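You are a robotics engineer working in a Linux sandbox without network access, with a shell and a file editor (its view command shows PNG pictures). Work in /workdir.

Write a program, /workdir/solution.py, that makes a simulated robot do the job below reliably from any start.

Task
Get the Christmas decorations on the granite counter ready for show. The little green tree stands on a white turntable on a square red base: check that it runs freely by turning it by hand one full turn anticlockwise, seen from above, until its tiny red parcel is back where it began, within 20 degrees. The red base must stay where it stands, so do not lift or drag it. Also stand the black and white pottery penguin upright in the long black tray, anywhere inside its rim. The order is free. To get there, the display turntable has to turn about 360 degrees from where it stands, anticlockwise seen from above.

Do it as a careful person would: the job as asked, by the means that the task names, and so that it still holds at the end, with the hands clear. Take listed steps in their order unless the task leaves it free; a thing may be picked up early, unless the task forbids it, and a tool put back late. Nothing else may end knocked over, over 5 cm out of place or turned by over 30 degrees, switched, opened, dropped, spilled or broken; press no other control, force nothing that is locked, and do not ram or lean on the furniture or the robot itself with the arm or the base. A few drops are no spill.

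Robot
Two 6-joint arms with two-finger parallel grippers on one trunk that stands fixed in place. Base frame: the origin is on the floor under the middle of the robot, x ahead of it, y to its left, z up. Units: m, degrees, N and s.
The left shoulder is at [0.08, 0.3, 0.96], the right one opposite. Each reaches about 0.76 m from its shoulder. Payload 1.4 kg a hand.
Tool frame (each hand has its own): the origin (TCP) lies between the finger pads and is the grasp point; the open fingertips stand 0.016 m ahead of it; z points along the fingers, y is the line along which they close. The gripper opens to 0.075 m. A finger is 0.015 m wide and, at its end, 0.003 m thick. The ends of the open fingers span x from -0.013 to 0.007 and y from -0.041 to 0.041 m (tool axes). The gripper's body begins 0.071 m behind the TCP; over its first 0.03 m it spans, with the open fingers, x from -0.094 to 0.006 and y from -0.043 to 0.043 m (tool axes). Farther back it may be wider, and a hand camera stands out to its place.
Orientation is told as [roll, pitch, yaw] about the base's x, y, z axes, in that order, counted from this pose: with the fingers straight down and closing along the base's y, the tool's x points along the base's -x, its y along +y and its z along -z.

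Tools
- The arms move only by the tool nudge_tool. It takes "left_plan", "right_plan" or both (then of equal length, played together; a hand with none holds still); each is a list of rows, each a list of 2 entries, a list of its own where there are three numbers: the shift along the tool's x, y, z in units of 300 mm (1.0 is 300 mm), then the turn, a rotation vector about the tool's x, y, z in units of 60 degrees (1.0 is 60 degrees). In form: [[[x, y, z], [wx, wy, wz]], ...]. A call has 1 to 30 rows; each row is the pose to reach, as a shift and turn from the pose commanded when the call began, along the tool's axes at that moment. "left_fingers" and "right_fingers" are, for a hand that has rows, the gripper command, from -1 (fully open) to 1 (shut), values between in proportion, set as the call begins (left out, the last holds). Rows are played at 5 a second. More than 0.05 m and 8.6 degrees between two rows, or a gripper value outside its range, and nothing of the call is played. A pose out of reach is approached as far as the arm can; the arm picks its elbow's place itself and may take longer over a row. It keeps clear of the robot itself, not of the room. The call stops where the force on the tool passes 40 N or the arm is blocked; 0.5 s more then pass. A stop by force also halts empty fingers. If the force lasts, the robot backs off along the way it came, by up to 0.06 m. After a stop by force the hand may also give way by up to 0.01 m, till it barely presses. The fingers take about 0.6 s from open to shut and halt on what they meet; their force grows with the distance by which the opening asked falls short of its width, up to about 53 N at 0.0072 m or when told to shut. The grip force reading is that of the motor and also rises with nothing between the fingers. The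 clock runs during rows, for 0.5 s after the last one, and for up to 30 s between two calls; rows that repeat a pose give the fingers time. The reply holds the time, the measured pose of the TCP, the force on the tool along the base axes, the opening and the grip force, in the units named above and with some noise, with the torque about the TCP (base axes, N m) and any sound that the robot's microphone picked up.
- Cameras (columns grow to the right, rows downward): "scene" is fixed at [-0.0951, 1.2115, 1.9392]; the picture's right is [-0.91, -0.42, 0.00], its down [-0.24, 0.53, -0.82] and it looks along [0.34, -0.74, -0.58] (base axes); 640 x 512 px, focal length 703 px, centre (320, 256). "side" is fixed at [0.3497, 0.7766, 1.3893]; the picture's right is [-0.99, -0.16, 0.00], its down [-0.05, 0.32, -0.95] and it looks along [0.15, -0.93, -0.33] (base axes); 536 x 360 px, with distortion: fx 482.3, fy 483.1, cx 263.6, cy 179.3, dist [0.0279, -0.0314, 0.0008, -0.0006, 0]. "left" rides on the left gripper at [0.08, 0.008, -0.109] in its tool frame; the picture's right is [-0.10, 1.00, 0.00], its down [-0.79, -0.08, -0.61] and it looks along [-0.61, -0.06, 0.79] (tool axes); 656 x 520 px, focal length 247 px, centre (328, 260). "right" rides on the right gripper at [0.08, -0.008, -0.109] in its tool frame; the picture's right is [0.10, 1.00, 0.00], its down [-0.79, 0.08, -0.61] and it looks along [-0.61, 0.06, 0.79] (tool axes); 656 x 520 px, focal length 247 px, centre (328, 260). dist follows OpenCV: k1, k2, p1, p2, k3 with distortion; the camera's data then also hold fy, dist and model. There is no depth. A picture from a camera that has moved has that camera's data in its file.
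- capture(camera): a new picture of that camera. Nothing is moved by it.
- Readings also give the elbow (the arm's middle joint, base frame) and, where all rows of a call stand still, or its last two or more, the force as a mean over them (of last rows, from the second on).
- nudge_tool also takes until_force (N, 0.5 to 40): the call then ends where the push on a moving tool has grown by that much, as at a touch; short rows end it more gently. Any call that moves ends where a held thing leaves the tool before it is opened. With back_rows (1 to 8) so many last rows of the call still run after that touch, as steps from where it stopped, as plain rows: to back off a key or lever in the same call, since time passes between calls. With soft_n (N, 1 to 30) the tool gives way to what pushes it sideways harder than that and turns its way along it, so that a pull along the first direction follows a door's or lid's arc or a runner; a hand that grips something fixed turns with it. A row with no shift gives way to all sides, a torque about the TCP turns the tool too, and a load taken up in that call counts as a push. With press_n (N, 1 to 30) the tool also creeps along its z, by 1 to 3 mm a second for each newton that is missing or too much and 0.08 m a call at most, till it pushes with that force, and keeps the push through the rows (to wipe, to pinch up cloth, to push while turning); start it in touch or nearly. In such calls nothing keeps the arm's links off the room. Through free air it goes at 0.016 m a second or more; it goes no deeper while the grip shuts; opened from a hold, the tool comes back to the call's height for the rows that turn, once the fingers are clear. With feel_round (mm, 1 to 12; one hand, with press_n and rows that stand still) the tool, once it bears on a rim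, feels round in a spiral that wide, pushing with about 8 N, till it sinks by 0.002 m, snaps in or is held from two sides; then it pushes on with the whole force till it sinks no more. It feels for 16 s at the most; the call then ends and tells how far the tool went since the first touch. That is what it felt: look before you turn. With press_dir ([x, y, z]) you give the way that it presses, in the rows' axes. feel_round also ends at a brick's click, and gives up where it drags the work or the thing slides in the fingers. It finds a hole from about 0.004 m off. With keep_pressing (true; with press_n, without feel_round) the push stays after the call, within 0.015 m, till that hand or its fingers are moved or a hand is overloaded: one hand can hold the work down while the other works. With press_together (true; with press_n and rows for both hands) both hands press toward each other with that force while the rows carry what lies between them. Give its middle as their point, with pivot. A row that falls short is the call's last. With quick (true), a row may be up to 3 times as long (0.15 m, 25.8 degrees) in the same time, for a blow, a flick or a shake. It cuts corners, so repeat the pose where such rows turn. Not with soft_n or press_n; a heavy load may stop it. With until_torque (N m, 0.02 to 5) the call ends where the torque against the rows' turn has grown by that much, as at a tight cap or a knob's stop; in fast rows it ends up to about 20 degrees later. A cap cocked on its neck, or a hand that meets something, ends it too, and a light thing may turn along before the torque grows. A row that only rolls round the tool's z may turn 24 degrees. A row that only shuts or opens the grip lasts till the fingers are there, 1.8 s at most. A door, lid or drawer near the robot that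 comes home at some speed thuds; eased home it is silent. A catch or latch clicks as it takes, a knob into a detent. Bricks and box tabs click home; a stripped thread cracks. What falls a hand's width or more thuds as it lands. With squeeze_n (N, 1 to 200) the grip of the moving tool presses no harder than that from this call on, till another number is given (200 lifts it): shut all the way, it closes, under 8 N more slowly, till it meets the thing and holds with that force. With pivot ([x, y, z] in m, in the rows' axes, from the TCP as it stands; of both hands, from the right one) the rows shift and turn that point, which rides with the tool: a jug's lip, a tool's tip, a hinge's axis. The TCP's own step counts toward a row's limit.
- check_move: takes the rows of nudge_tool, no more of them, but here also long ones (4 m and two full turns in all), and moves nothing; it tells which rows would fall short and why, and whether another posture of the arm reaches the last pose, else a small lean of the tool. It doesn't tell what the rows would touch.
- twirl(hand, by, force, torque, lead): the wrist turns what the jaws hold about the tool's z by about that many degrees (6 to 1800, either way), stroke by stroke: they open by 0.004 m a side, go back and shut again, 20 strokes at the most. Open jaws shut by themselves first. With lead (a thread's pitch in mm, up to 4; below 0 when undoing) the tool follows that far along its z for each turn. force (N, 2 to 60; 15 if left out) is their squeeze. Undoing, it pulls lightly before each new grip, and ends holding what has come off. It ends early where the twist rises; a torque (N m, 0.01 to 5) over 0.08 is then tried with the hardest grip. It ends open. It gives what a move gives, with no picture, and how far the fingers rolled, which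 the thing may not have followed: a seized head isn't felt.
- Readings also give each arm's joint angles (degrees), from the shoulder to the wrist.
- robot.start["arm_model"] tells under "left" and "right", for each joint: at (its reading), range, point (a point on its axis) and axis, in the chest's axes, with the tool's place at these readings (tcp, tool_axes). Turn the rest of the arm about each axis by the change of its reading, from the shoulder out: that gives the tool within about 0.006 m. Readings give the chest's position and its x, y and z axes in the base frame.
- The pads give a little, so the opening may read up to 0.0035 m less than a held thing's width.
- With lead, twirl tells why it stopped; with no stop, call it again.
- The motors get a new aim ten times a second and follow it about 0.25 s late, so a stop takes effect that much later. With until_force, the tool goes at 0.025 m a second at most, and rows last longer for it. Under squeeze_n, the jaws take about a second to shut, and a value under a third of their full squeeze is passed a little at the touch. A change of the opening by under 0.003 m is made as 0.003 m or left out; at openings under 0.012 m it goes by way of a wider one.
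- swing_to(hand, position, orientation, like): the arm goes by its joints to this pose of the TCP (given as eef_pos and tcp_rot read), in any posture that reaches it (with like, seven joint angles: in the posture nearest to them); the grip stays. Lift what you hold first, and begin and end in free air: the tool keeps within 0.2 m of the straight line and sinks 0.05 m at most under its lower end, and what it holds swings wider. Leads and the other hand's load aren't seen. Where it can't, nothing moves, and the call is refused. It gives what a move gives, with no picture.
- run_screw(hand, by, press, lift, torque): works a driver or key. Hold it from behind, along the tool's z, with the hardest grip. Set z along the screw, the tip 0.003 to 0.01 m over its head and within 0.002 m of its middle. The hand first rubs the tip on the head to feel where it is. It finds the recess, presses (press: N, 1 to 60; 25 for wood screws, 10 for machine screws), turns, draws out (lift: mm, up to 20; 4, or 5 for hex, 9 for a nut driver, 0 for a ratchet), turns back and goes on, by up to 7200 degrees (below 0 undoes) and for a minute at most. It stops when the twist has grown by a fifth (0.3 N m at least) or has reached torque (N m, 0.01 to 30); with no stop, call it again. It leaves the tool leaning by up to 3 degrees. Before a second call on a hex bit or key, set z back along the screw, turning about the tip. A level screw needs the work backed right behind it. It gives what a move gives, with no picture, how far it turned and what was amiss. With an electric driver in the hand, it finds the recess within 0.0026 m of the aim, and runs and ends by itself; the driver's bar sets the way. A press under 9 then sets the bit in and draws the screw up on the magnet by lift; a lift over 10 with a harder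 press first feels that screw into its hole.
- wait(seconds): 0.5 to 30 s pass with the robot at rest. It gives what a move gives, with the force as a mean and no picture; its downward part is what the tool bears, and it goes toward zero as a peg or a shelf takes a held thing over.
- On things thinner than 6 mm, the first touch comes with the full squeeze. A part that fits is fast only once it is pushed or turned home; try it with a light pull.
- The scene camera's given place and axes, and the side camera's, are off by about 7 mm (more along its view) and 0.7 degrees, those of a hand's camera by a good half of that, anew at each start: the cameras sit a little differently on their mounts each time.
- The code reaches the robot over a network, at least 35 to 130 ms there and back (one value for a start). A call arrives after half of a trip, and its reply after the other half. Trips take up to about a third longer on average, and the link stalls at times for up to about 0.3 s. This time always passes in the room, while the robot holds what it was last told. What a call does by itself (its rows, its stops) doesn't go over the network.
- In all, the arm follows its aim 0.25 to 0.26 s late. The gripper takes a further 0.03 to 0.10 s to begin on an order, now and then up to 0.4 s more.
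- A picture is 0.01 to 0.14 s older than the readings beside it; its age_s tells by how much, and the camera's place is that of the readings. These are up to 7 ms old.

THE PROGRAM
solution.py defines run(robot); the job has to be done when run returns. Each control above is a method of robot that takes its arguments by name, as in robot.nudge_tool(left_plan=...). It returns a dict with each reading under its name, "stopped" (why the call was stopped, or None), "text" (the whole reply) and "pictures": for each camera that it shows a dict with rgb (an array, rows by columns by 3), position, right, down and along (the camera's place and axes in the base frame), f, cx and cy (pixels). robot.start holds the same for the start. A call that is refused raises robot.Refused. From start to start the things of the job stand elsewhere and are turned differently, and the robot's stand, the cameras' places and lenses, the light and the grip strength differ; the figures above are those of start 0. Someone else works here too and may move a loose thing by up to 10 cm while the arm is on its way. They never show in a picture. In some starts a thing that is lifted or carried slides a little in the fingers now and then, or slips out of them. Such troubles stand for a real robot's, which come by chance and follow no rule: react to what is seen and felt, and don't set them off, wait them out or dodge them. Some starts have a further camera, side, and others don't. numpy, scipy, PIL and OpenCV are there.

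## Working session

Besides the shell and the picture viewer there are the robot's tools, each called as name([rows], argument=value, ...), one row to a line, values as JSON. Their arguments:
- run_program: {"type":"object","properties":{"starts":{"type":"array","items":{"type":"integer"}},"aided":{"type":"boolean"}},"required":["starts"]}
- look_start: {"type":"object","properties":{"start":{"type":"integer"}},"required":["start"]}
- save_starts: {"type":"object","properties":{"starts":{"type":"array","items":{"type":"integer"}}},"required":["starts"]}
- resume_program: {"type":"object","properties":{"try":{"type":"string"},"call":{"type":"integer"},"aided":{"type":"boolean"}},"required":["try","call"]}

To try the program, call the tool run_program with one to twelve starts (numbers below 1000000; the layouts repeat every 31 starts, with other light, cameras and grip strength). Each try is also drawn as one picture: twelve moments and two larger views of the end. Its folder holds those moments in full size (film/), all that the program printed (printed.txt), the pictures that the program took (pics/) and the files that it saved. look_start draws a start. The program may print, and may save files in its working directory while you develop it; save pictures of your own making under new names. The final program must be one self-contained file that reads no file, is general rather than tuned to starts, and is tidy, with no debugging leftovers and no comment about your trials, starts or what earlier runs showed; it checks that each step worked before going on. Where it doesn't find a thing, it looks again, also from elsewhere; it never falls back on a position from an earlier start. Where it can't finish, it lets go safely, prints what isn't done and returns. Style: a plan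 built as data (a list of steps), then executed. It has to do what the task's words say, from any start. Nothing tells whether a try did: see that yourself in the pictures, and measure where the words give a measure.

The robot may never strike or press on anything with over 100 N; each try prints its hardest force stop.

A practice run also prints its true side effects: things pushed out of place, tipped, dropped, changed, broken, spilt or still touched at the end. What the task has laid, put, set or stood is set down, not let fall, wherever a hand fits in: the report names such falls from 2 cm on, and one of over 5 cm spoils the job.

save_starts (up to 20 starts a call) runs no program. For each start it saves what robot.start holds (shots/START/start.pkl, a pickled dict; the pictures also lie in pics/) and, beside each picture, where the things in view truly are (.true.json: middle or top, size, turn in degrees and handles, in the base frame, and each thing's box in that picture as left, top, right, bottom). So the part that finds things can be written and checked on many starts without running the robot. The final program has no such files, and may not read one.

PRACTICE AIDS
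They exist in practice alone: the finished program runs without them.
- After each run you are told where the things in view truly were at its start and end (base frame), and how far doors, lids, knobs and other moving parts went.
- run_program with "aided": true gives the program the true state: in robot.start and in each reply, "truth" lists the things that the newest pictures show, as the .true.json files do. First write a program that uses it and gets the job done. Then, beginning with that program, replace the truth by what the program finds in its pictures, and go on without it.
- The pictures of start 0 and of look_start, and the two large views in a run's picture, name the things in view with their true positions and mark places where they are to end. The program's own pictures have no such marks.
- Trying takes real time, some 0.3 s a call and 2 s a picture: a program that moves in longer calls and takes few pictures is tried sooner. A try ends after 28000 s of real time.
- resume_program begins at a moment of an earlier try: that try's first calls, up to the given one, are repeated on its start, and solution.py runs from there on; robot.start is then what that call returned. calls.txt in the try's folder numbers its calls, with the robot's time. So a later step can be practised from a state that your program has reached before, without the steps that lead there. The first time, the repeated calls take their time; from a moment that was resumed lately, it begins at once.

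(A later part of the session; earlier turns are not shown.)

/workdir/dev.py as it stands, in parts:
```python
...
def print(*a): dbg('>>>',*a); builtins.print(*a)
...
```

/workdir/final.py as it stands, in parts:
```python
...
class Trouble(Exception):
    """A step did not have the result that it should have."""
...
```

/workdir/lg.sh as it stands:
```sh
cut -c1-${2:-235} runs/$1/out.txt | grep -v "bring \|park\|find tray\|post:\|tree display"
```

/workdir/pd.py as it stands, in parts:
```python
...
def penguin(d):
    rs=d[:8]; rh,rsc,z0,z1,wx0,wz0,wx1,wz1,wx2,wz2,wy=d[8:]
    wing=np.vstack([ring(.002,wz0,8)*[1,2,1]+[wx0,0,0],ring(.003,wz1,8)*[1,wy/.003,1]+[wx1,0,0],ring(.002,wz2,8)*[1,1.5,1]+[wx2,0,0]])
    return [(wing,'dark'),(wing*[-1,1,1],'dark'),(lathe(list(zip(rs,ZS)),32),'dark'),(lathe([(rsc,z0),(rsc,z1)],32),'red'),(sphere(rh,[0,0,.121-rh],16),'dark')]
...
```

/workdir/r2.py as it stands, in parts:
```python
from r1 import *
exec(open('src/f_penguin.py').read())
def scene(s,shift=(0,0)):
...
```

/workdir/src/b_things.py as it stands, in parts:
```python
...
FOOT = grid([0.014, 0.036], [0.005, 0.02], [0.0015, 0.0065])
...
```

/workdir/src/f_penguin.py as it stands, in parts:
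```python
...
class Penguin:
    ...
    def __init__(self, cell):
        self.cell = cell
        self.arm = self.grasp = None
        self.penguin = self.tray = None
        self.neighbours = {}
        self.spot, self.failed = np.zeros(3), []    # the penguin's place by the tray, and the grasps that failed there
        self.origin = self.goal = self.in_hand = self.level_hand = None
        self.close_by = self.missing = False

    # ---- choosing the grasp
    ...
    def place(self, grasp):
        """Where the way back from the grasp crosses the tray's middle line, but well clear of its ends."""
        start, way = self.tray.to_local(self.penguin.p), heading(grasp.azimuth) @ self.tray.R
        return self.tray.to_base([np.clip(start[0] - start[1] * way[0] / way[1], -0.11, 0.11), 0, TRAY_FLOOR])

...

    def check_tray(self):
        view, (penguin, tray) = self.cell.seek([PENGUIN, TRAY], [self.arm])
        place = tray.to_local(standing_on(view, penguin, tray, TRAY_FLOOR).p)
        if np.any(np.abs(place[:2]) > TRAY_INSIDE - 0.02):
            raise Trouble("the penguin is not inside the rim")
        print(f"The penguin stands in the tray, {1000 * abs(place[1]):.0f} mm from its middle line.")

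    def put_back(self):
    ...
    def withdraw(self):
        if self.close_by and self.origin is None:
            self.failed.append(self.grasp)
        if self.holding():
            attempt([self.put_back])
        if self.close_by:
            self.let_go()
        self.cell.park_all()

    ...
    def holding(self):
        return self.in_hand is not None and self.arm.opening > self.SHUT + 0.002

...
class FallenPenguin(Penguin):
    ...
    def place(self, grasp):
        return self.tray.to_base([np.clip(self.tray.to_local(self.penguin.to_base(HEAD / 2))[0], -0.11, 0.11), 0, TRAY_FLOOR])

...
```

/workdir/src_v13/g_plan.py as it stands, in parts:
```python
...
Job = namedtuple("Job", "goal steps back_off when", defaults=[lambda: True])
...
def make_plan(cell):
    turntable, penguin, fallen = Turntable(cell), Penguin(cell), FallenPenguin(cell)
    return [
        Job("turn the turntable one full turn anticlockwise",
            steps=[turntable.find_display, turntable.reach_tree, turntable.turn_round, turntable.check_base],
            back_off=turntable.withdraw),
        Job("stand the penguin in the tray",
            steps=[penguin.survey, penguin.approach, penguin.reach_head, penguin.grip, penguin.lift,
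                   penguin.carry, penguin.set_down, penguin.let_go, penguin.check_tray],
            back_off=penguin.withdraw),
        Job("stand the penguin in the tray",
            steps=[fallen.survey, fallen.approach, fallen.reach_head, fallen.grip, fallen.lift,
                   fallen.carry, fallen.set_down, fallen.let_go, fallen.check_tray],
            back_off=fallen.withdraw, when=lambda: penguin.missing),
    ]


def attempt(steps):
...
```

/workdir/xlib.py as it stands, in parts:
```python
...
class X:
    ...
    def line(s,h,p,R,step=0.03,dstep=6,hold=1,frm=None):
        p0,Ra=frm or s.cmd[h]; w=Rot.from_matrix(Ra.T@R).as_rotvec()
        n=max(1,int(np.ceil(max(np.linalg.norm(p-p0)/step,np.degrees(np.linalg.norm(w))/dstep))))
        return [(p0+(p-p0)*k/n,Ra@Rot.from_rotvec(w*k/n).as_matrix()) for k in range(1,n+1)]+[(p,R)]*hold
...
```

resume_program(try="082_start1013", call=9, aided=true)

```text
start 1013: the program ran to its end; ended at 319 s after 65 calls; force stops 0; side effects: none; picture: runs/088_start1013/film.png
truly, at the start (base frame, m): display turntable middle [0.6, 0.153, 1.014], turned to 0.0 degrees (shut 0.0, open 360.0); pottery penguin middle [0.729, -0.127, 0.994], turned 21.0 degrees; black tray top [0.6, -0.161, 0.938], turned -90.0 degrees; turning display switch middle [0.595, 0.217, 0.958], slid to 0.0 (shut 0.0, open 0.01); long black tray middle [0.6, -0.161, 0.945], turned -90.0 degrees; turning tree display middle [0.6, 0.154, 0.959], turned -90.0 degrees; tall cookie tin middle [0.65, 0.399, 1.048], turned -90.0 degrees; left stocking holder middle [0.295, -0.64, 0.893], turned -90.0 degrees; cookie tin lid middle [0.65, 0.399, 1.155], turned -90.0 degrees; near cupboard left door middle [0.543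, 0.298, 0.509], turned to 0.0 degrees (shut 0.0, open 88.0); near cupboard right door middle [0.543, -0.22, 0.509], turned to 0.0 degrees (shut 0.0, open 88.0)
truly, at the end (base frame, m): display turntable middle [0.6, 0.153, 1.014], turned to 0.0 degrees (shut 0.0, open 360.0); pottery penguin middle [0.602, -0.176, 0.998], turned 16.0 degrees; black tray top [0.6, -0.161, 0.938], turned -90.0 degrees; turning display switch middle [0.595, 0.217, 0.958], slid to 0.0 (shut 0.0, open 0.01); long black tray middle [0.6, -0.161, 0.945], turned -90.0 degrees; turning tree display middle [0.6, 0.154, 0.959], turned -90.0 degrees; tall cookie tin middle [0.65, 0.399, 1.048], turned -90.0 degrees; cookie tin lid middle [0.65, 0.399, 1.155], turned -90.0 degrees; left stocking holder middle [0.295, -0.64, 0.893], turned -90.0 degrees
truly, parts that move: display turntable turns from 0 (shut) to 360 (open) degrees: 0 at the start, 0 to 0 on the way, 0 at the end; turning display switch slides from 0 (shut) to 10 (open) mm: 0 at the start, 0 to 0 on the way, 0 at the end; near cupboard left door turns from 0 (shut) to 88 (open) degrees: 0 at the start, 0 to 0 on the way, 0 at the end; near cupboard right door turns from 0 (shut) to 88 (open) degrees: 0 at the start, 0 to 0 on the way, 0 at the end
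Set down: the right arm fell short (stopped in row 4 (right hand): the held thing left the tool; the commanded pose is now the measured one).
Approach: the penguin is no longer where it stood.
Approach: the penguin is no longer where it stood.
Reach head: the penguin is no longer where it stood.
Not done: stand the penguin in the tray.
```

resume_program(try="046_start243", call=80, aided=true)

```text
start 243: the program ran to its end; ended at 343 s after 35 calls; force stops 0; side effects: none; picture: runs/089_start243/film.png
truly, at the start (base frame, m): display turntable middle [0.6, 0.331, 1.014], turned to 0.0 degrees (shut 0.0, open 360.0); pottery penguin middle [0.738, -0.011, 0.994], turned -157.0 degrees; black tray top [0.59, 0.008, 0.938], turned -89.0 degrees; turning tree display middle [0.6, 0.332, 0.959], turned -90.0 degrees; left stocking holder middle [0.295, -0.49, 0.893], turned -90.0 degrees; stocking loop middle [0.26, -0.491, 0.844], turned -91.0 degrees; long black tray middle [0.59, 0.008, 0.945], turned -89.0 degrees; tall cookie tin middle [0.65, 0.577, 1.048], turned -90.0 degrees; left christmas stocking middle [0.262, -0.488, 0.558], its own corners [[0.299, -0.392, 0.457], [0.246, -0.53, 0.342], [0.217, -0.602, 0.735], [0.262, -0.488, 0.821]], 20% lying open; near cupboard left door middle [0.543, 0.448, 0.509], turned to 0.0 degrees (shut 0.0, open 88.0); near cupboard right door middle [0.543, -0.07, 0.509], turned to 0.0 degrees (shut 0.0, open 88.0)
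truly, at the end (base frame, m): display turntable middle [0.6, 0.331, 1.014], turned to 358.7 degrees (shut 0.0, open 360.0); pottery penguin middle [0.595, 0.126, 0.998], turned -154.0 degrees; black tray top [0.59, 0.008, 0.938], turned -89.0 degrees; left stocking holder middle [0.295, -0.49, 0.893], turned -90.0 degrees; turning tree display middle [0.6, 0.332, 0.959], turned -90.0 degrees; stocking loop middle [0.26, -0.491, 0.844], turned -91.0 degrees; long black tray middle [0.59, 0.008, 0.945], turned -89.0 degrees
truly, parts that move: display turntable turns from 0 (shut) to 360 (open) degrees: 0 at the start, 0 to 358.7 on the way, 358.7 at the end; near cupboard left door turns from 0 (shut) to 88 (open) degrees: 0 at the start, 0 to 0 on the way, 0 at the end; near cupboard right door turns from 0 (shut) to 88 (open) degrees: 0 at the start, 0 to 0 on the way, 0 at the end
The penguin stands in the tray, 10 mm from its middle line.
```

resume_program(try="036_start88", call=11, aided=true)

```text
start 88: the program ran to its end; ended at 151 s after 31 calls; force stops 0; side effects: none; picture: runs/090_start88/film.png
truly, at the start (base frame, m): display turntable middle [0.6, 0.331, 1.014], turned to 0.0 degrees (shut 0.0, open 360.0); pottery penguin middle [0.738, -0.011, 0.994], turned -157.0 degrees; black tray top [0.59, 0.008, 0.938], turned -89.0 degrees; turning tree display middle [0.6, 0.332, 0.959], turned -90.0 degrees; left stocking holder middle [0.295, -0.49, 0.893], turned -90.0 degrees; stocking loop middle [0.26, -0.491, 0.844], turned -91.0 degrees; long black tray middle [0.59, 0.008, 0.945], turned -89.0 degrees; tall cookie tin middle [0.65, 0.577, 1.048], turned -90.0 degrees; left christmas stocking middle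 [0.262, -0.488, 0.558], its own corners [[0.299, -0.392, 0.457], [0.246, -0.53, 0.342], [0.217, -0.602, 0.735], [0.262, -0.488, 0.821]], 20% lying open; near cupboard left door middle [0.543, 0.448, 0.509], turned to 0.0 degrees (shut 0.0, open 88.0); near cupboard right door middle [0.543, -0.07, 0.509], turned to 0.0 degrees (shut 0.0, open 88.0)
truly, at the end (base frame, m): display turntable middle [0.6, 0.331, 1.014], turned to 0.0 degrees (shut 0.0, open 360.0); pottery penguin middle [0.597, 0.052, 0.998], turned -153.0 degrees; black tray top [0.587, 0.008, 0.938], turned -88.0 degrees; left stocking holder middle [0.295, -0.49, 0.893], turned -90.0 degrees; turning tree display middle [0.6, 0.332, 0.959], turned -90.0 degrees; stocking loop middle [0.26, -0.491, 0.844], turned -91.0 degrees; long black tray middle [0.587, 0.008, 0.945], turned -88.0 degrees
truly, parts that move: display turntable turns from 0 (shut) to 360 (open) degrees: 0 at the start, 0 to 0 on the way, 0 at the end; near cupboard left door turns from 0 (shut) to 88 (open) degrees: 0 at the start, 0 to 0 on the way, 0 at the end; near cupboard right door turns from 0 (shut) to 88 (open) degrees: 0 at the start, 0 to 0 on the way, 0 at the end
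The penguin stands in the tray, 10 mm from its middle line.
```

resume_program(try="073_start254", call=58, aided=true)

```text
start 254: the program ran to its end; ended at 384 s after 59 calls; force stops 0; side effects: none; picture: runs/091_start254/film.png
truly, at the start (base frame, m): display turntable middle [0.55, 0.267, 1.014], turned to 0.0 degrees (shut 0.0, open 360.0); pottery penguin middle [0.678, 0.005, 0.994], turned -160.0 degrees; black tray top [0.55, -0.047, 0.938], turned -90.0 degrees; left stocking holder middle [0.245, -0.49, 0.893], turned -90.0 degrees; turning display switch middle [0.545, 0.331, 0.958], slid to 0.0 (shut 0.0, open 0.01); turning tree display middle [0.55, 0.268, 0.959], turned -90.0 degrees; long black tray middle [0.55, -0.047, 0.945], turned -90.0 degrees; tall cookie tin middle [0.6, 0.512, 1.048], turned -90.0 degrees; left christmas stocking middle [0.212, -0.488, 0.558], its own corners [[0.249, -0.392, 0.457], [0.196, -0.53, 0.342], [0.167, -0.602, 0.735], [0.212, -0.488, 0.821]], 20% lying open
truly, at the end (base frame, m): display turntable middle [0.551, 0.269, 1.014], turned to 361.7 degrees (shut 0.0, open 360.0); pottery penguin middle [0.546, 0.072, 0.998], turned -148.0 degrees; black tray top [0.55, -0.047, 0.938], turned -90.0 degrees; turning tree display middle [0.55, 0.27, 0.959], turned -90.0 degrees; long black tray middle [0.55, -0.047, 0.945], turned -90.0 degrees; left stocking holder middle [0.245, -0.49, 0.893], turned -90.0 degrees; stocking loop middle [0.21, -0.491, 0.844], turned -91.0 degrees; tall cookie tin middle [0.6, 0.512, 1.048], turned -90.0 degrees; cookie tin lid middle [0.6, 0.512, 1.155], turned -90.0 degrees
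truly, parts that move: display turntable turns from 0 (shut) to 360 (open) degrees: 0 at the start, 0 to 361.7 on the way, 361.7 at the end; turning display switch slides from 0 (shut) to 10 (open) mm: 0 at the start, 0 to 0 on the way, 0 at the end
Lift: the penguin is not in the fingers.
The penguin stands in the tray, 4 mm from its middle line.
```

```bash
cd /workdir; sh lg.sh 088_start1013 200
```

```text
RESUMED 082_start1013 59.6
    find penguin: [ 0.8461 -0.1252  0.9562] tilt 1 q 0.97 l 0.87 yaw 3 head in tool [-250.6  -47.6  401.9] | true [0.817, -0.141, 0.994] 15.0 0
    GRASP right az 12 dip -2 roll -35 short 0.032 gaps [ -3. 151.   6.   8. 217.   6.] sides (0.029, 0.0375) penguin [ 0.8328 -0.1274  0.9589] yaw 5 place [ 0.6129 -0.1741  0.9556] post [-0.084 -0.081
    find penguin: [ 0.8386 -0.1338  0.9523] tilt 1 q 0.94 l 0.90 yaw 7 head in tool [-160.3   -3.2  375.3] | true [0.817, -0.141, 0.994] 15.0 0
    GRASP right az 12 dip -5 roll -35 short 0.032 gaps [  1. 164.  -2.   8. 217.   6.] sides (0.0375, 0.029) penguin [ 0.8364 -0.1345  0.9536] yaw 6 place [ 0.614  -0.1818  0.9525] post [-0.084 -0.081
#6 t=97.8 approach r at [ 0.6909 -0.138   1.1194] dip 19 az 12 lag [-3.9  0.5  3.6] [ 0.2  0.1 -0.2] F [-7.8, -2.8, -3.9] w 0.0666 g 0.0 el 44.6 
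    find penguin: [ 0.8219 -0.142   0.9524] tilt 2 q 0.79 l 0.87 yaw 13 head in tool [ 34.4  -9.  140.6] | true [0.817, -0.141, 0.994] 15.0 0
    GRASP right az 6 dip -5 roll -35 short 0.019 gaps [  2. 155.   7.   8. 204.  15.] sides (0.0375, 0.029) penguin [ 0.8219 -0.142   0.9524] yaw 13 place [ 0.5993 -0.1655  0.9509] post [-0.084 -0.081
#8 t=106.3 approach r at [ 0.7478 -0.1329  1.0845] dip -0 az 6 lag [-1.2 -1.6  6. ] [ 0.2 -0.2  0.1] F [-5.0, -1.6, 0.4] w 0.0666 g 0.1 el 56.1 
    follow penguin: [ 0.8132 -0.1409  0.9504] tilt 2 q 0.83 l 0.50 yaw 13 head in tool [33.6 11.2 63.7] | true [0.817, -0.141, 0.994] 15.0 0
    GRASP right az 6 dip -5 roll -35 short 0.013 gaps [  3. 156.   4.   8. 204.  14.] sides (0.0375, 0.029) penguin [ 0.8132 -0.1409  0.9504] yaw 13 place [ 0.5906 -0.1642  0.9518] post [-0.084 -0.081
#10 t=110.7 approach r at [ 0.7751 -0.1288  1.0926] dip -0 az 6 lag [-2.3  1.7  7.9] [ 0.2 -0.6 -0.1] F [-9.9, -2.8, -3.2] w 0.0666 g 0.1 el 32.1 
    follow penguin: [ 0.8152 -0.1447  0.9498] tilt 2 q 0.83 l 0.48 yaw 11 head in tool [43.8 12.  37.4] | true [0.817, -0.141, 0.994] 15.0 0
    GRASP right az 6 dip -5 roll -35 short 0.013 gaps [  3. 156.   4.   8. 204.  14.] sides (0.0375, 0.029) penguin [ 0.8152 -0.1447  0.9498] yaw 11 place [ 0.5926 -0.168   0.9507] post [-0.084 -0.081
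#12 t=115.6 reach_head r at [ 0.799  -0.1394  1.061 ] dip -6 az 7 lag [-2.9  5.3  8.1] [-0.1 -0.2  0.5] F [-5.3, -0.7, 1.4] w 0.0666 g 0.1 el 31.4 
    follow penguin: [ 0.8209 -0.1374  0.9505] tilt 5 q 0.50 l 0.59 yaw 22 head in tool [10.7  4.8 13. ] | true [0.817, -0.141, 0.994] 15.0 0
#14 t=120.0 reach_head r at [ 0.7984 -0.1399  1.0492] dip -5 az 7 lag [-3.3  7.1 12.6] [-0.1 -0.6  0.5] F [-2.1, 0.1, 1.3] w 0.0666 g 0.0 el 33.7 
    follow penguin: [ 0.8213 -0.1356  0.951 ] tilt 5 q 0.48 l 0.52 yaw 18 head in tool [ 0.9 -2.6 14.7] | true [0.817, -0.141, 0.994] 15.0 0
#16 t=125.6 reach_head r at [ 0.7993 -0.1397  1.0542] dip -6 az 8 lag [-2.8  9.3 13.6] [-0.  -1.1  1.1] F [1.5, 1.7, 2.1] w 0.0666 g 0.0 el 32.9 
    follow penguin: [ 0.8207 -0.1375  0.9507] tilt 5 q 0.40 l 0.49 yaw 2 head in tool [ 5.2  0.3 13.4] | true [0.817, -0.141, 0.994] 15.0 0
#18 t=128.8 grip r at [ 0.8001 -0.1414  1.053 ] dip -5 az 7 lag [-2.   7.6 12.4] [-0.1 -1.   0.8] F [-2.5, 0.4, 1.9] w 0.0496 g 28.9 el 32.3 
    follow penguin: [ 0.8196 -0.1389  0.9521] tilt 5 q 0.31 l 0.17 yaw 2 head in tool [ 5.1 -3.9 13.2] | true [0.818, -0.144, 0.996] 16.0 3
#20 t=132.7 lift/bring_foot r at [ 0.7926 -0.1408  1.0904] dip -6 az 8 lag [  5.9   2.  -42.9] [-1.4  5.3 -0.2] F [9.0, 2.7, -1.3] w 0.0496 g 28.8 el 29.8 
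    follow penguin: [ 0.8107 -0.1392  0.9882] tilt 5 q 0.36 l 0.18 yaw -8 head in tool [ 6.9 -4.2 11.6] | true [0.811, -0.147, 1.03] 16.0 3
#22 t=138.8 carry/bring_foot r at [ 0.5795 -0.1679  1.0876] dip -5 az 7 lag [  3.7   0.2 -31.2] [-1.4  5.2  0.1] F [4.2, 0.5, -2.2] w 0.0496 g 29.4 el 118.9 
    follow penguin: [ 0.5964 -0.1672  0.9855] tilt 4 q 0.55 l 0.25 yaw 2 head in tool [ 6.1 -3.8 10.9] | true [0.6, -0.175, 1.031] 15.0 3
#24 t=143.2 set_down r at [ 0.58   -0.1657  1.0553] dip -6 az 8 lag [ -1.   -0.8 -11.7] [-0.8  2.8 -0. ] F [-1.1, -1.1, 0.9] w 0.0496 g 28.5 el 122.6 
#25 t=144.5 set_down/lower r at [ 0.5805 -0.1641  1.0667] dip -9 az 8 lag [-0.5  0.8  4.7] [ 0.3 -0.2  0.2] F [-0.8, -0.8, -2.1] w 0.0368 g 0.0 el 122.6 stopped in row 4 (right hand): the held thing l
>>> Set down: the right arm fell short (stopped in row 4 (right hand): the held thing left the tool; the commanded pose is now the measured one).
#26 t=146.5 withdraw/let_go r at [ 0.5806 -0.1646  1.0666] dip -9 az 8 lag [ 0.1 -0.5 -0.1] [ 0.1  0.1 -0. ] F [0.5, -0.6, -0.4] w 0.0666 g 0.1 el 122.6 
#27 t=150.3 withdraw/let_go r at [ 0.5184 -0.1516  1.1155] dip -9 az 7 lag [ 3.5 -0.2  0.1] [ 0.7 -0.4 -0. ] F [4.1, 2.1, -0.9] w 0.0666 g 0.1 el 128.9 
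    find penguin: [ 0.6015 -0.1669  0.9542] tilt 4 q 0.76 l 0.66 yaw -4 head in tool [-85.4 -40.8 226.6] | true [0.602, -0.176, 0.998] 16.0 0
    GRASP right az -24 dip 22 roll 0 short 0 gaps [ 43. 173. 112.   8. 225.  97.] sides (0.0375, 0.0375) penguin [ 0.6168 -0.1664  0.9526] yaw 5 place [ 0.6128 -0.1646  0.9559] post [ 0.136 -0.042  0.
    find penguin: [ 0.6165 -0.1716  0.9489] tilt 1 q 0.71 l 0.59 yaw 7 head in tool [ -8.3 -12.6 203.8] | true [0.602, -0.176, 0.998] 16.0 0
    GRASP right az -24 dip 22 roll 0 short 0 gaps [ 42. 173. 113.   8. 225.  97.] sides (0.0375, 0.0375) penguin [ 0.6167 -0.1726  0.9492] yaw 9 place [ 0.6143 -0.1715  0.9529] post [ 0.137 -0.043  0.
#34 t=189.2 approach r at [ 0.5083 -0.1242  1.0944] dip 21 az -24 lag [-2.5 -2.3  0.5] [-0.1  0.5  0.3] F [-2.8, -2.5, -2.0] w 0.0749 g 0.1 el 83.3 
    find penguin: [ 0.6785 -0.2069  0.9376] tilt 7 q 0.48 l 0.15 yaw 9 head in tool [-11.4   4.2 190.7] | true [0.602, -0.176, 0.998] 16.0 0
>>> Approach: the penguin is no longer where it stood.
#36 t=195.9 withdraw/let_go r at [ 0.4525 -0.0995  1.1557] dip 20 az -25 lag [ 2.2  2.4 -5.7] [-0.5  0.8  0.1] F [0.1, -1.2, -2.7] w 0.0749 g 0.1 el 68.0 
    find penguin: [ 0.6003 -0.1666  0.9543] tilt 4 q 0.78 l 0.72 yaw -4 head in tool [-86.6 -39.8 226.5] | true [0.602, -0.176, 0.998] 16.0 0
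    GRASP left az -30 dip 10 roll 0 short 0 gaps [ 19. 152. 107.   8. 225.  97.] sides (0.0375, 0.0375) penguin [ 0.6157 -0.1661  0.9525] yaw 5 place [ 0.6126 -0.1644  0.9556] post [ 0.136 -0.042  0.0
    find penguin: [ 0.6115 -0.1857  0.9433] tilt 2 q 0.77 l 0.57 yaw -46 head in tool [-73.7 -59.7 289.4] | true [0.602, -0.176, 0.998] 16.0 0
    GRASP left az -36 dip 10 roll 0 short 0.004 gaps [ 15. 132. 105.   8. 224.  99.] sides (0.0375, 0.0375) penguin [ 0.6098 -0.184   0.9454] yaw -43 place [ 0.6064 -0.1815  0.9495] post [ 0.135 -0.04
#45 t=245.9 approach l at [ 0.516  -0.1135  1.0995] dip 21 az -36 lag [-3.9  1.3  7.1] [-0.1 -0.3  0.1] F [-1.6, 1.0, 0.3] w 0.0749 g 0.0 el 62.7 
    find penguin: [ 0.6031 -0.1776  0.948 ] tilt 1 q 0.79 l 0.31 yaw 13 head in tool [  9.    1.4 119.6] | true [0.602, -0.176, 0.998] 16.0 0
    GRASP left az -30 dip 7 roll 0 short 0 gaps [ 14. 152. 105.   8. 225.  99.] sides (0.0375, 0.0375) penguin [ 0.6031 -0.1776  0.948 ] yaw 13 place [ 0.5998 -0.1757  0.9521] post [ 0.135 -0.04  -0.0
#47 t=252.5 approach l at [ 0.561  -0.1515  1.0928] dip 7 az -30 lag [-1.6  2.9  3.7] [-0.1  0.5 -0.3] F [-3.4, 3.7, -0.6] w 0.0749 g 0.0 el 60.7 
    follow penguin: NONE | true [0.602, -0.176, 0.998] 16.0 0
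    find penguin: NONE | true [0.602, -0.176, 0.998] 16.0 0
>>> Approach: the penguin is no longer where it stood.
#49 t=258.9 withdraw/let_go l at [ 0.5089 -0.1223  1.1458] dip 8 az -30 lag [ 2.6 -2.3 -8.9] [ 1.1  0.6 -0.5] F [4.7, -5.3, 1.7] w 0.0749 g 0.1 el 71.2 
    find penguin: [ 0.6004 -0.1666  0.9547] tilt 4 q 0.79 l 0.74 yaw -6 head in tool [-86.8 -40.7 225.2] | true [0.602, -0.176, 0.998] 16.0 0
    GRASP right az 12 dip 22 roll 0 short 0 gaps [ 45. 214. 109.   8. 226.  99.] sides (0.0375, 0.0375) penguin [ 0.616  -0.1658  0.9528] yaw 5 place [ 0.6125 -0.1665  0.956 ] post [ 0.139 -0.042  0.0
    find penguin: [ 0.616  -0.1709  0.9482] tilt 1 q 0.75 l 0.61 yaw 179 head in tool [ -8.7 -13.3 203.1] | true [0.602, -0.176, 0.998] 16.0 0
    GRASP right az 30 dip 22 roll 0 short 0 gaps [ 42. 215.  98.   8. 224.  98.] sides (0.0375, 0.0375) penguin [ 0.6165 -0.1707  0.9484] yaw 178 place [ 0.6142 -0.172   0.9523] post [ 0.138 -0.045  0
#56 t=294.7 approach r at [ 0.5122 -0.226   1.1125] dip 20 az 30 lag [-1.4  1.2  4.9] [ 0.2 -0.2 -0.1] F [0.0, 0.1, 3.3] w 0.0749 g 0.1 el 102.6 
    find penguin: [ 0.6088 -0.1785  0.9515] tilt 4 q 0.88 l 0.37 yaw 17 head in tool [ 21.2  -0.9 118.8] | true [0.602, -0.176, 0.998] 16.0 0
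    GRASP right az 18 dip 22 roll 0 short 0 gaps [ 43. 214. 104.   8. 226.  95.] sides (0.0375, 0.0375) penguin [ 0.6088 -0.1785  0.9515] yaw 17 place [ 0.6063 -0.1791  0.9553] post [ 0.138 -0.044  0.
#58 t=300.6 approach r at [ 0.552  -0.192   1.0748] dip 21 az 17 lag [-2.7 -2.9 -2.9] [-0.3  0.6  0.4] F [-3.3, -1.0, -2.1] w 0.0749 g 0.2 el 103.4 
    follow penguin: [ 0.6056 -0.1733  0.9507] tilt 3 q 0.79 l 0.22 yaw 15 head in tool [ 2.7  5.7 58.1] | true [0.602, -0.176, 0.998] 16.0 0
    GRASP right az 18 dip 22 roll 0 short 0 gaps [ 43. 214. 104.   8. 225.  96.] sides (0.0375, 0.0375) penguin [ 0.6056 -0.1733  0.9507] yaw 15 place [ 0.6032 -0.1739  0.9545] post [ 0.138 -0.045  0.
#60 t=303.8 approach r at [ 0.5979 -0.1718  1.0841] dip 21 az 17 lag [-1.8 -2.2  2.5] [-0.  -0.1 -0.1] F [-2.4, -0.6, -1.8] w 0.0749 g 0.0 el 89.1 
    follow penguin: [ 0.6013 -0.1759  0.9482] tilt 2 q 0.82 l 0.32 yaw 13 head in tool [31.7 -0.1 15.6] | true [0.602, -0.176, 0.998] 16.0 0
    GRASP right az 18 dip 22 roll 0 short 0 gaps [ 43. 214. 105.   8. 226.  99.] sides (0.0375, 0.0375) penguin [ 0.6013 -0.1759  0.9482] yaw 13 place [ 0.599  -0.1764  0.9522] post [ 0.138 -0.045  0.
#62 t=307.8 reach_head r at [ 0.5986 -0.1727  1.0436] dip 23 az 17 lag [-1.   0.2  6.7] [ 0.3 -0.7 -0.2] F [-0.4, -0.4, 2.3] w 0.0749 g 0.2 el 94.0 
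    follow penguin: NONE | true [0.602, -0.176, 0.998] 16.0 0
    find penguin: NONE | true [0.602, -0.176, 0.998] 16.0 0
>>> Reach head: the penguin is no longer where it stood.
#64 t=313.9 withdraw/let_go r at [ 0.5401 -0.1901  1.0983] dip 23 az 17 lag [ 3.5  2.7 -1.2] [ 0.2 -0.1 -0.3] F [3.7, 0.8, 1.3] w 0.0749 g 0.1 el 97.9 
>>> Not done: stand the penguin in the tray.
TRUTH {'name': 'pottery penguin', 'centre': [0.602, -0.176, 0.998], 'size': [0.082, 0.067, 0.121], 'yaw': 16.0, 'tilt': 0, 'foot_top_z': [0.938, 1.059]}
```

```bash
cd /workdir; for f in $(grep -l "held thing left\|not in the fingers" runs/0[3-9]*/printed.txt); do echo "== $f"; cut -c1-110 $f | grep -v "turntable has"; done 2>/dev/null | head -150; ls runs/088_start1013
```

```text
== runs/035_start67/printed.txt
Carry: the left arm fell short (stopped in row 12 (left hand): the held thing left the tool; the commanded pos
Survey: can't find the penguin and the tray.
Survey: can't find the penguin and the tray.
Survey: can't find the penguin and the tray.
Survey: can't find the penguin and the tray.
Survey: can't find the penguin and the tray.
Survey: can't find the penguin and the tray.
Survey: can't find the penguin and the tray.
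Not done: stand the penguin in the tray.
== runs/035_start69/printed.txt
Lift: the right arm fell short (stopped in row 12 (right hand): the held thing left the tool; the commanded po
Lift: the right arm fell short (stopped in row 11 (right hand): the held thing left the tool; the commanded po
The penguin stands in the tray, 11 mm from its middle line.
== runs/035_start72/printed.txt
Turn round: the left arm fell short (stopped in row 1 (left hand): the held thing left the tool; the commanded
The penguin stands in the tray, 5 mm from its middle line.
== runs/035_start75/printed.txt
Turn round: the left arm fell short (stopped in row 3 (left hand): the held thing left the tool; the commanded
Lift: the left arm fell short (stopped in row 8 (left hand): the held thing left the tool; the commanded pose 
The penguin stands in the tray, 6 mm from its middle line.
== runs/035_start88/printed.txt
Turn round: the left arm fell short (stopped in row 5 (left hand): the held thing left the tool; the commanded
The penguin stands in the tray, 14 mm from its middle line.
== runs/038_start219/printed.txt
Lift: the right arm fell short (stopped in row 11 (right hand): the held thing left the tool; the commanded po
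Approach: the penguin is no longer where it stood.
The penguin stands in the tray, 7 mm from its middle line.
== runs/038_start227/printed.txt
Lift: the left arm fell short (stopped in row 15 (left hand): the held thing left the tool; the commanded pose
Carry: the penguin is not in the fingers.
The penguin stands in the tray, 3 mm from its middle line.
== runs/038_start228/printed.txt
Carry: the right arm fell short (stopped in row 16 (right hand): the held thing left the tool; the commanded p
Survey: can't find the penguin and the tray.
Survey: can't find the penguin and the tray.
Survey: can't find the penguin and the tray.
Survey: can't find the penguin and the tray.
Survey: can't find the penguin and the tray.
Survey: can't find the penguin and the tray.
Survey: can't find the penguin and the tray.
Not done: stand the penguin in the tray.
== runs/040_start234/printed.txt
Carry: the right arm fell short (stopped in row 14 (right hand): the held thing left the tool; the commanded p
Survey: can't find the penguin and the tray.
Survey: can't find the penguin and the tray.
Survey: can't find the penguin and the tray.
Not done: stand the penguin in the tray.
== runs/042_start234/printed.txt
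the right arm fell short (stopped in row 14 (right hand): the held thing left the tool; the commanded pose is 
0.0423 {'name': 'pottery penguin', 'centre': [0.55, -0.133, 0.998], 'size': [0.082, 0.067, 0.121], 'yaw': -105
== runs/043_start234/printed.txt
the right arm fell short (stopped in row 14 (right hand): the held thing left the tool; the commanded pose is 
0.0399 {'name': 'pottery penguin', 'centre': [0.585, -0.106, 0.977], 'size': [0.082, 0.067, 0.121], 'yaw': -90
== runs/044_start234/printed.txt
the right arm fell short (stopped in row 14 (right hand): the held thing left the tool; the commanded pose is 
0.0366 {'name': 'pottery penguin', 'centre': [0.63, -0.121, 0.979], 'size': [0.082, 0.067, 0.121], 'yaw': -68.
== runs/045_start228/printed.txt
the right arm fell short (stopped in row 16 (right hand): the held thing left the tool; the commanded pose is 
0.0392 {'name': 'pottery penguin', 'centre': [0.586, -0.193, 0.977], 'size': [0.082, 0.067, 0.121], 'yaw': -11
== runs/048_start227/printed.txt
Carry: the left arm fell short (stopped in row 14 (left hand): the held thing left the tool; the commanded pos
Approach: the penguin is no longer where it stood.
The penguin stands in the tray, 3 mm from its middle line.
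== runs/048_start228/printed.txt
Grip: the right arm fell short (stopped in row 5 (right hand): the held thing left the tool; the commanded pos
Lift: the right arm fell short (stopped in row 11 (right hand): the held thing left the tool; the commanded po
The penguin stands in the tray, 1 mm from its middle line.
== runs/048_start67/printed.txt
Lift: the left arm fell short (stopped in row 14 (left hand): the held thing left the tool; the commanded pose
Carry: the penguin is not in the fingers.
Carry: the left arm fell short (stopped in row 20 (left hand): the held thing left the tool; the commanded pos
Survey: can't find the penguin and the tray.
Not done: stand the penguin in the tray.
== runs/048_start7/printed.txt
Approach: the penguin is no longer where it stood.
Lift: the right arm fell short (stopped in row 13 (right hand): the held thing left the tool; the commanded po
Approach: the penguin is no longer where it stood.
Not done: stand the penguin in the tray.
== runs/049_start7/printed.txt
the right arm fell short (stopped in row 13 (right hand): the held thing left the tool; the commanded pose is 
0.0401 [0.872, -0.052, 0.963] 99
== runs/050_start7/printed.txt
the right arm fell short (stopped in row 12 (right hand): the held thing left the tool; the commanded pose is 
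0.0343 [0.742, -0.1, 0.994] 0
== runs/052_start29/printed.txt
 tilt test: the right arm fell short (stopped in row 16 (right hand): the held thing left the tool; the comman
Not done: stand the penguin in the tray.
== runs/056_start3/printed.txt
Lift: the left arm fell short (stopped in row 11 (left hand): the held thing left the tool; the commanded pose
== runs/064_start234/printed.txt
Survey: can't find the penguin and the tray.
Lift: the right arm fell short (stopped in row 7 (right hand): the held thing left the tool; the commanded pos
Put back: the right arm can't reach where it has to go.
Survey: can't find the penguin and the tray.
The penguin stands in the tray, 5 mm from its middle line.
== runs/065_start67/printed.txt
Survey: can't find the penguin and the tray.
Lift: the penguin doesn't swing upright.
Survey: can't find the penguin and the tray.
Lift: the right arm fell short (stopped in row 23 (right hand): the held thing left the tool; the commanded po
Survey: can't find the penguin and the tray.
Approach: the right arm can't reach where it has to go.
Survey: can't find the penguin and the tray.
Reach head: the fallen penguin is no longer where it was.
Not done: stand the penguin in the tray.
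== runs/068_start3/printed.txt
Survey: can't find the penguin and the tray.
Lift: the left arm fell short (stopped in row 12 (left hand): the held thing left the tool; the commanded pose
Survey: can't find the penguin and the tray.
Reach head: the fallen penguin is no longer where it was.
Survey: can't find the penguin and the tray.
The penguin stands in the tray, 6 mm from its middle line.
== runs/071_start3/printed.txt
Survey: can't find the penguin and the tray.
Lift: the left arm fell short (stopped in row 19 (left hand): the held thing left the tool; the commanded pose
The penguin stands in the tray, 6 mm from its middle line.
== runs/072_start1/printed.txt
Survey: can't find the penguin and the tray.
Lift: the penguin doesn't swing upright.
Put back: the right arm fell short (stopped in row 24 (right hand): the held thing left the tool; the commande
Approach: the penguin is no longer where it stood.
The penguin stands in the tray, 2 mm from its middle line.
== runs/073_start253/printed.txt
Carry: the left arm fell short (stopped in row 12 (left hand): the held thing left the tool; the commanded pos
Survey: can't find the penguin and the tray.
Reach head: something holds the hand back.
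Survey: can't find the penguin and the tray.
The penguin stands in the tray, 6 mm from its middle line.
== runs/073_start254/printed.txt
Approach: the penguin is no longer where it stood.
Reach head: can't get the fingers round the penguin's head.
Lift: the left arm fell short (stopped in row 12 (left hand): the held thing left the tool; the commanded pose
Lift: the left arm fell short (stopped in row 12 (left hand): the held thing left the tool; the commanded pose
The penguin stands in the tray, 3 mm from its middle line.
== runs/073_start256/printed.txt
Lift: the right arm fell short (stopped in row 8 (right hand): the held thing left the tool; the commanded pos
The penguin stands in the tray, 12 mm from its middle line.
== runs/077_start254/printed.txt
Lift: the left arm fell short (stopped in row 13 (left hand): the held thing left the tool; the commanded pose
Lift: the left arm fell short (stopped in row 15 (left hand): the held thing left the tool; the commanded pose
The penguin stands in the tray, 3 mm from its middle line.
== runs/082_start1018/printed.txt
Lift: the left arm fell short (stopped in row 14 (left hand): the held thing left the tool; the commanded pose
The penguin stands in the tray, 6 mm from its middle line.
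== runs/083_start1013/printed.txt
Grip: the penguin is not in the fingers.
Reach head: the penguin is no longer where it stood.
Withdraw: the right arm fell short (stopped in row 14 (right hand): the force on the tool passed its limit at 
Reach head: the penguin is no longer where it stood.
calls.txt
film
film.png
log.pkl
out.txt
pics
printed.txt
solution.py
start.pkl
```

```bash
cd /workdir; python - <<'E'
import glob,re
n=0;bad=[]
for f in sorted(glob.glob('runs/0[3-9]*/out.txt')):
    for l in open(f):
        m=re.match(r'\s+find penguin: (.*)\| true \[(.*?)\] (\S+) (\d+)',l)
        if m and int(m[4])>8:
            n+=1
            if 'NONE' not in m[1]: bad.append((f.split('/')[1],l.strip()[:170]))
print(n,len(bad))
for b in bad: print(*b)
E
```

```text
204 2
048_start7 find penguin: [0.4969 0.2517 0.9597] tilt 1 q 0.44 l 0.18 yaw -104 head in tool [ 53.2 157.1 106. ] | true [0.866, -0.125, 0.963] -94.0 99
048_start7 find penguin: [0.4956 0.2518 0.9587] tilt 2 q 0.46 l 0.19 yaw -160 head in tool [ 53.6 158.6 109.3] | true [0.866, -0.125, 0.963] -94.0 99
```

```bash
cd /workdir; python - <<'E'
s=open('src/f_penguin.py').read()
for old,new in [('''        self.close_by = self.missing = False
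''','''        self.close_by = self.missing = self.slipped = False
'''),
('''    def check_tray(self):
''','''    def check_tray(self, margin=0.02):
'''),
('''TRAY_INSIDE - 0.02):
            raise Trouble("the penguin is not inside the rim")
        print(f"The penguin stands in the tray, {1000 * abs(place[1]):.0f} mm from its middle line.")
''','''TRAY_INSIDE - margin):
            raise Trouble("the penguin is not well inside the rim")
        print(f"The penguin stands in the tray, {1000 * abs(place[1]):.0f} mm from its middle line.")

    def check_landing(self):
        """A penguin that has slipped out over the tray may stay there if it stands with even its feet clear of the rim."""
        self.check_tray(margin=FOOT[:, 0].max())
'''),
('''            attempt([self.put_back])
        if self.close_by:
''','''            attempt([self.put_back])
        self.slipped = self.in_hand is not None and not self.holding()
        if self.close_by:
''')]:
    assert old in s,old; s=s.replace(old,new)
open('src/f_penguin.py','w').write(s)
s=open('src/g_plan.py').read()
old='''            back_off=penguin.withdraw),
'''
new='''            back_off=penguin.withdraw),
        Job("stand the penguin in the tray",
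            steps=[penguin.check_landing],
            back_off=cell.park_all, when=lambda: penguin.slipped),
'''
assert old in s; s=s.replace(old,new)
open('src/g_plan.py','w').write(s)
E
sh mk.sh xx.py; grep -n "fall\|fell" runs/0[4-8]*/printed.txt | grep -v "fell short" | head
```

```text
runs/054_start9/printed.txt:1:Approach: the fallen penguin is no longer where it was.
runs/057_start11/printed.txt:1:Survey: the fallen penguin is no longer where it was.
runs/061_start234/printed.txt:4:Survey: the fallen penguin is no longer where it was.
runs/061_start234/printed.txt:8:Survey: the fallen penguin is no longer where it was.
runs/065_start67/printed.txt:8:Reach head: the fallen penguin is no longer where it was.
runs/068_start3/printed.txt:4:Reach head: the fallen penguin is no longer where it was.
```

resume_program(try="082_start1013", call=9, aided=true)

```text
start 1013: the program ran to its end; ended at 165 s after 31 calls; force stops 0; side effects: none; picture: runs/092_start1013/film.png
truly, at the start (base frame, m): display turntable middle [0.6, 0.153, 1.014], turned to 0.0 degrees (shut 0.0, open 360.0); pottery penguin middle [0.729, -0.127, 0.994], turned 21.0 degrees; black tray top [0.6, -0.161, 0.938], turned -90.0 degrees; turning display switch middle [0.595, 0.217, 0.958], slid to 0.0 (shut 0.0, open 0.01); long black tray middle [0.6, -0.161, 0.945], turned -90.0 degrees; turning tree display middle [0.6, 0.154, 0.959], turned -90.0 degrees; tall cookie tin middle [0.65, 0.399, 1.048], turned -90.0 degrees; left stocking holder middle [0.295, -0.64, 0.893], turned -90.0 degrees; cookie tin lid middle [0.65, 0.399, 1.155], turned -90.0 degrees; near cupboard left door middle [0.543, 0.298, 0.509], turned to 0.0 degrees (shut 0.0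, open 88.0); near cupboard right door middle [0.543, -0.22, 0.509], turned to 0.0 degrees (shut 0.0, open 88.0)
truly, at the end (base frame, m): display turntable middle [0.6, 0.153, 1.014], turned to 0.0 degrees (shut 0.0, open 360.0); pottery penguin middle [0.603, -0.191, 0.998], turned 14.0 degrees; black tray top [0.6, -0.161, 0.938], turned -90.0 degrees; turning display switch middle [0.595, 0.217, 0.958], slid to 0.0 (shut 0.0, open 0.01); turning tree display middle [0.6, 0.154, 0.959], turned -90.0 degrees; long black tray middle [0.6, -0.161, 0.945], turned -90.0 degrees; tall cookie tin middle [0.65, 0.399, 1.048], turned -90.0 degrees; cookie tin lid middle [0.65, 0.399, 1.155], turned -90.0 degrees; near cupboard left door middle [0.543, 0.298, 0.509], turned to 0.0 degrees (shut 0.0, open 88.0); left stocking holder middle [0.295, -0.64, 0.893], turned -90.0 degrees
truly, parts that move: display turntable turns from 0 (shut) to 360 (open) degrees: 0 at the start, 0 to 0 on the way, 0 at the end; turning display switch slides from 0 (shut) to 10 (open) mm: 0 at the start, 0 to 0 on the way, 0 at the end; near cupboard left door turns from 0 (shut) to 88 (open) degrees: 0 at the start, 0 to 0 on the way, 0 at the end; near cupboard right door turns from 0 (shut) to 88 (open) degrees: 0 at the start, 0 to 0 on the way, 0 at the end
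The penguin stands in the tray, 1 mm from its middle line.
```

resume_program(try="040_start234", call=20, aided=true)

```text
start 234: the program ran to its end; ended at 212 s after 48 calls; force stops 0; side effects: none; picture: runs/093_start234/film.png
truly, at the start (base frame, m): display turntable middle [0.55, 0.177, 1.014], turned to 0.0 degrees (shut 0.0, open 360.0); pottery penguin middle [0.648, -0.118, 0.994], turned -120.0 degrees; black tray top [0.55, -0.137, 0.938], turned -90.0 degrees; turning display switch middle [0.545, 0.241, 0.958], slid to 0.0 (shut 0.0, open 0.01); turning tree display middle [0.55, 0.178, 0.959], turned -90.0 degrees; long black tray middle [0.55, -0.137, 0.945], turned -90.0 degrees; large pine cone middle [0.395, -0.585, 1.011], turned -90.0 degrees; tall cookie tin middle [0.6, 0.423, 1.048], turned -90.0 degrees; left christmas stocking middle [0.212, -0.538, 0.558], its own corners [[0.249, -0.442, 0.457], [0.196, -0.58, 0.342], [0.167, -0.652, 0.735], [0.212, -0.538, 0.821]], 20% lying open; cookie tin lid middle [0.6, 0.423, 1.155], turned -90.0 degrees; near cupboard left door middle [0.493, 0.398, 0.509], turned to 0.0 degrees (shut 0.0, open 88.0)
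truly, at the end (base frame, m): display turntable middle [0.55, 0.177, 1.014], turned to 0.0 degrees (shut 0.0, open 360.0); pottery penguin middle [0.546, -0.111, 0.998], turned -118.0 degrees; black tray top [0.55, -0.137, 0.938], turned -90.0 degrees; turning display switch middle [0.545, 0.241, 0.958], slid to 0.0 (shut 0.0, open 0.01); long black tray middle [0.55, -0.137, 0.945], turned -90.0 degrees; turning tree display middle [0.55, 0.178, 0.959], turned -90.0 degrees; tall cookie tin middle [0.6, 0.423, 1.048], turned -90.0 degrees; cookie tin lid middle [0.6, 0.423, 1.155], turned -90.0 degrees; large pine cone middle [0.395, -0.585, 1.011], turned -90.0 degrees
truly, parts that move: display turntable turns from 0 (shut) to 360 (open) degrees: 0 at the start, 0 to 0 on the way, 0 at the end; turning display switch slides from 0 (shut) to 10 (open) mm: 0 at the start, 0 to 0 on the way, 0 at the end; near cupboard left door turns from 0 (shut) to 88 (open) degrees: 0 at the start, 0 to 0 on the way, 0 at the end
Survey: can't find the penguin standing within reach.
The penguin stands in the tray, 4 mm from its middle line.
```

resume_program(try="053_start11", call=45, aided=true)

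```text
start 11: the program ran to its end; ended at 271 s after 47 calls; force stops 0; side effects: none; picture: runs/094_start11/film.png
truly, at the start (base frame, m): display turntable middle [0.55, 0.069, 1.014], turned to 0.0 degrees (shut 0.0, open 360.0); pottery penguin middle [0.673, -0.154, 0.994], turned -163.0 degrees; black tray top [0.55, -0.245, 0.938], turned -90.0 degrees; long black tray middle [0.55, -0.245, 0.945], turned -90.0 degrees; turning display switch middle [0.545, 0.133, 0.958], slid to 0.0 (shut 0.0, open 0.01); tall cookie tin middle [0.6, 0.315, 1.048], turned -90.0 degrees; turning tree display middle [0.55, 0.07, 0.959], turned -90.0 degrees; left stocking holder middle [0.245, -0.69, 0.893], turned -90.0 degrees; cookie tin lid middle [0.6, 0.315, 1.155], turned -90.0 degrees; stocking loop middle [0.21, -0.691, 0.844], turned -91.0 degrees; near cupboard right door middle [0.493, -0.27, 0.509], turned to 0.0 degrees (shut 0.0, open 88.0); near cupboard left door middle [0.493, 0.248, 0.509], turned to 0.0 degrees (shut 0.0, open 88.0)
truly, at the end (base frame, m): display turntable middle [0.55, 0.069, 1.014], turned to 0.0 degrees (shut 0.0, open 360.0); pottery penguin middle [0.554, -0.131, 0.998], turned 127.0 degrees; black tray top [0.55, -0.245, 0.938], turned -90.0 degrees; long black tray middle [0.55, -0.245, 0.945], turned -90.0 degrees; turning display switch middle [0.545, 0.133, 0.958], slid to 0.0 (shut 0.0, open 0.01); tall cookie tin middle [0.6, 0.315, 1.048], turned -90.0 degrees; turning tree display middle [0.55, 0.07, 0.959], turned -90.0 degrees; cookie tin lid middle [0.6, 0.315, 1.155], turned -90.0 degrees
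truly, parts that move: display turntable turns from 0 (shut) to 360 (open) degrees: 0 at the start, 0 to 0 on the way, 0 at the end; turning display switch slides from 0 (shut) to 10 (open) mm: 0 at the start, 0 to 0 on the way, 0 at the end; near cupboard right door turns from 0 (shut) to 88 (open) degrees: 0 at the start, 0 to 0 on the way, 0 at the end; near cupboard left door turns from 0 (shut) to 88 (open) degrees: 0 at the start, 0 to 0 on the way, 0 at the end
Survey: can't find the penguin standing within reach.
The penguin stands in the tray, 0 mm from its middle line.
```

resume_program(try="053_start3", call=45, aided=true)

```text
start 3: the program ran to its end; ended at 472 s after 91 calls; force stops 0; side effects: none; picture: runs/095_start3/film.png
truly, at the start (base frame, m): display turntable middle [0.55, 0.301, 1.014], turned to 0.0 degrees (shut 0.0, open 360.0); pottery penguin middle [0.669, 0.001, 0.994], turned -107.0 degrees; black tray top [0.55, -0.013, 0.938], turned -90.0 degrees; turning tree display middle [0.55, 0.302, 0.959], turned -90.0 degrees; turning display switch middle [0.545, 0.365, 0.958], slid to 0.0 (shut 0.0, open 0.01); long black tray middle [0.55, -0.013, 0.945], turned -90.0 degrees; left christmas stocking middle [0.212, -0.538, 0.558], its own corners [[0.249, -0.442, 0.457], [0.196, -0.58, 0.342], [0.167, -0.652, 0.735], [0.212, -0.538, 0.821]], 20% lying open; tall cookie tin middle [0.6, 0.547, 1.048], turned -90.0 degrees; near cupboard left door middle [0.493, 0.398, 0.509], turned to 0.0 degrees (shut 0.0, open 88.0)
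truly, at the end (base frame, m): display turntable middle [0.55, 0.301, 1.014], turned to 0.0 degrees (shut 0.0, open 360.0); pottery penguin middle [0.544, -0.008, 0.998], turned -119.0 degrees; black tray top [0.551, -0.013, 0.938], turned -90.0 degrees; turning tree display middle [0.55, 0.302, 0.959], turned -90.0 degrees; turning display switch middle [0.545, 0.365, 0.958], slid to 0.0 (shut 0.0, open 0.01); long black tray middle [0.551, -0.013, 0.945], turned -90.0 degrees; tall cookie tin middle [0.6, 0.547, 1.048], turned -90.0 degrees; cookie tin lid middle [0.6, 0.547, 1.155], turned -90.0 degrees
truly, parts that move: display turntable turns from 0 (shut) to 360 (open) degrees: 0 at the start, 0 to 0 on the way, 0 at the end; turning display switch slides from 0 (shut) to 10 (open) mm: 0 at the start, 0 to 0 on the way, 0 at the end; near cupboard left door turns from 0 (shut) to 88 (open) degrees: 0 at the start, 0 to 0 on the way, 0 at the end
Survey: can't find the penguin standing within reach.
Lift: the left arm fell short (stopped in row 12 (left hand): the held thing left the tool; the commanded pose is now the measured one).
Survey: can't find the penguin standing within reach.
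The penguin stands in the tray, 6 mm from its middle line.
```

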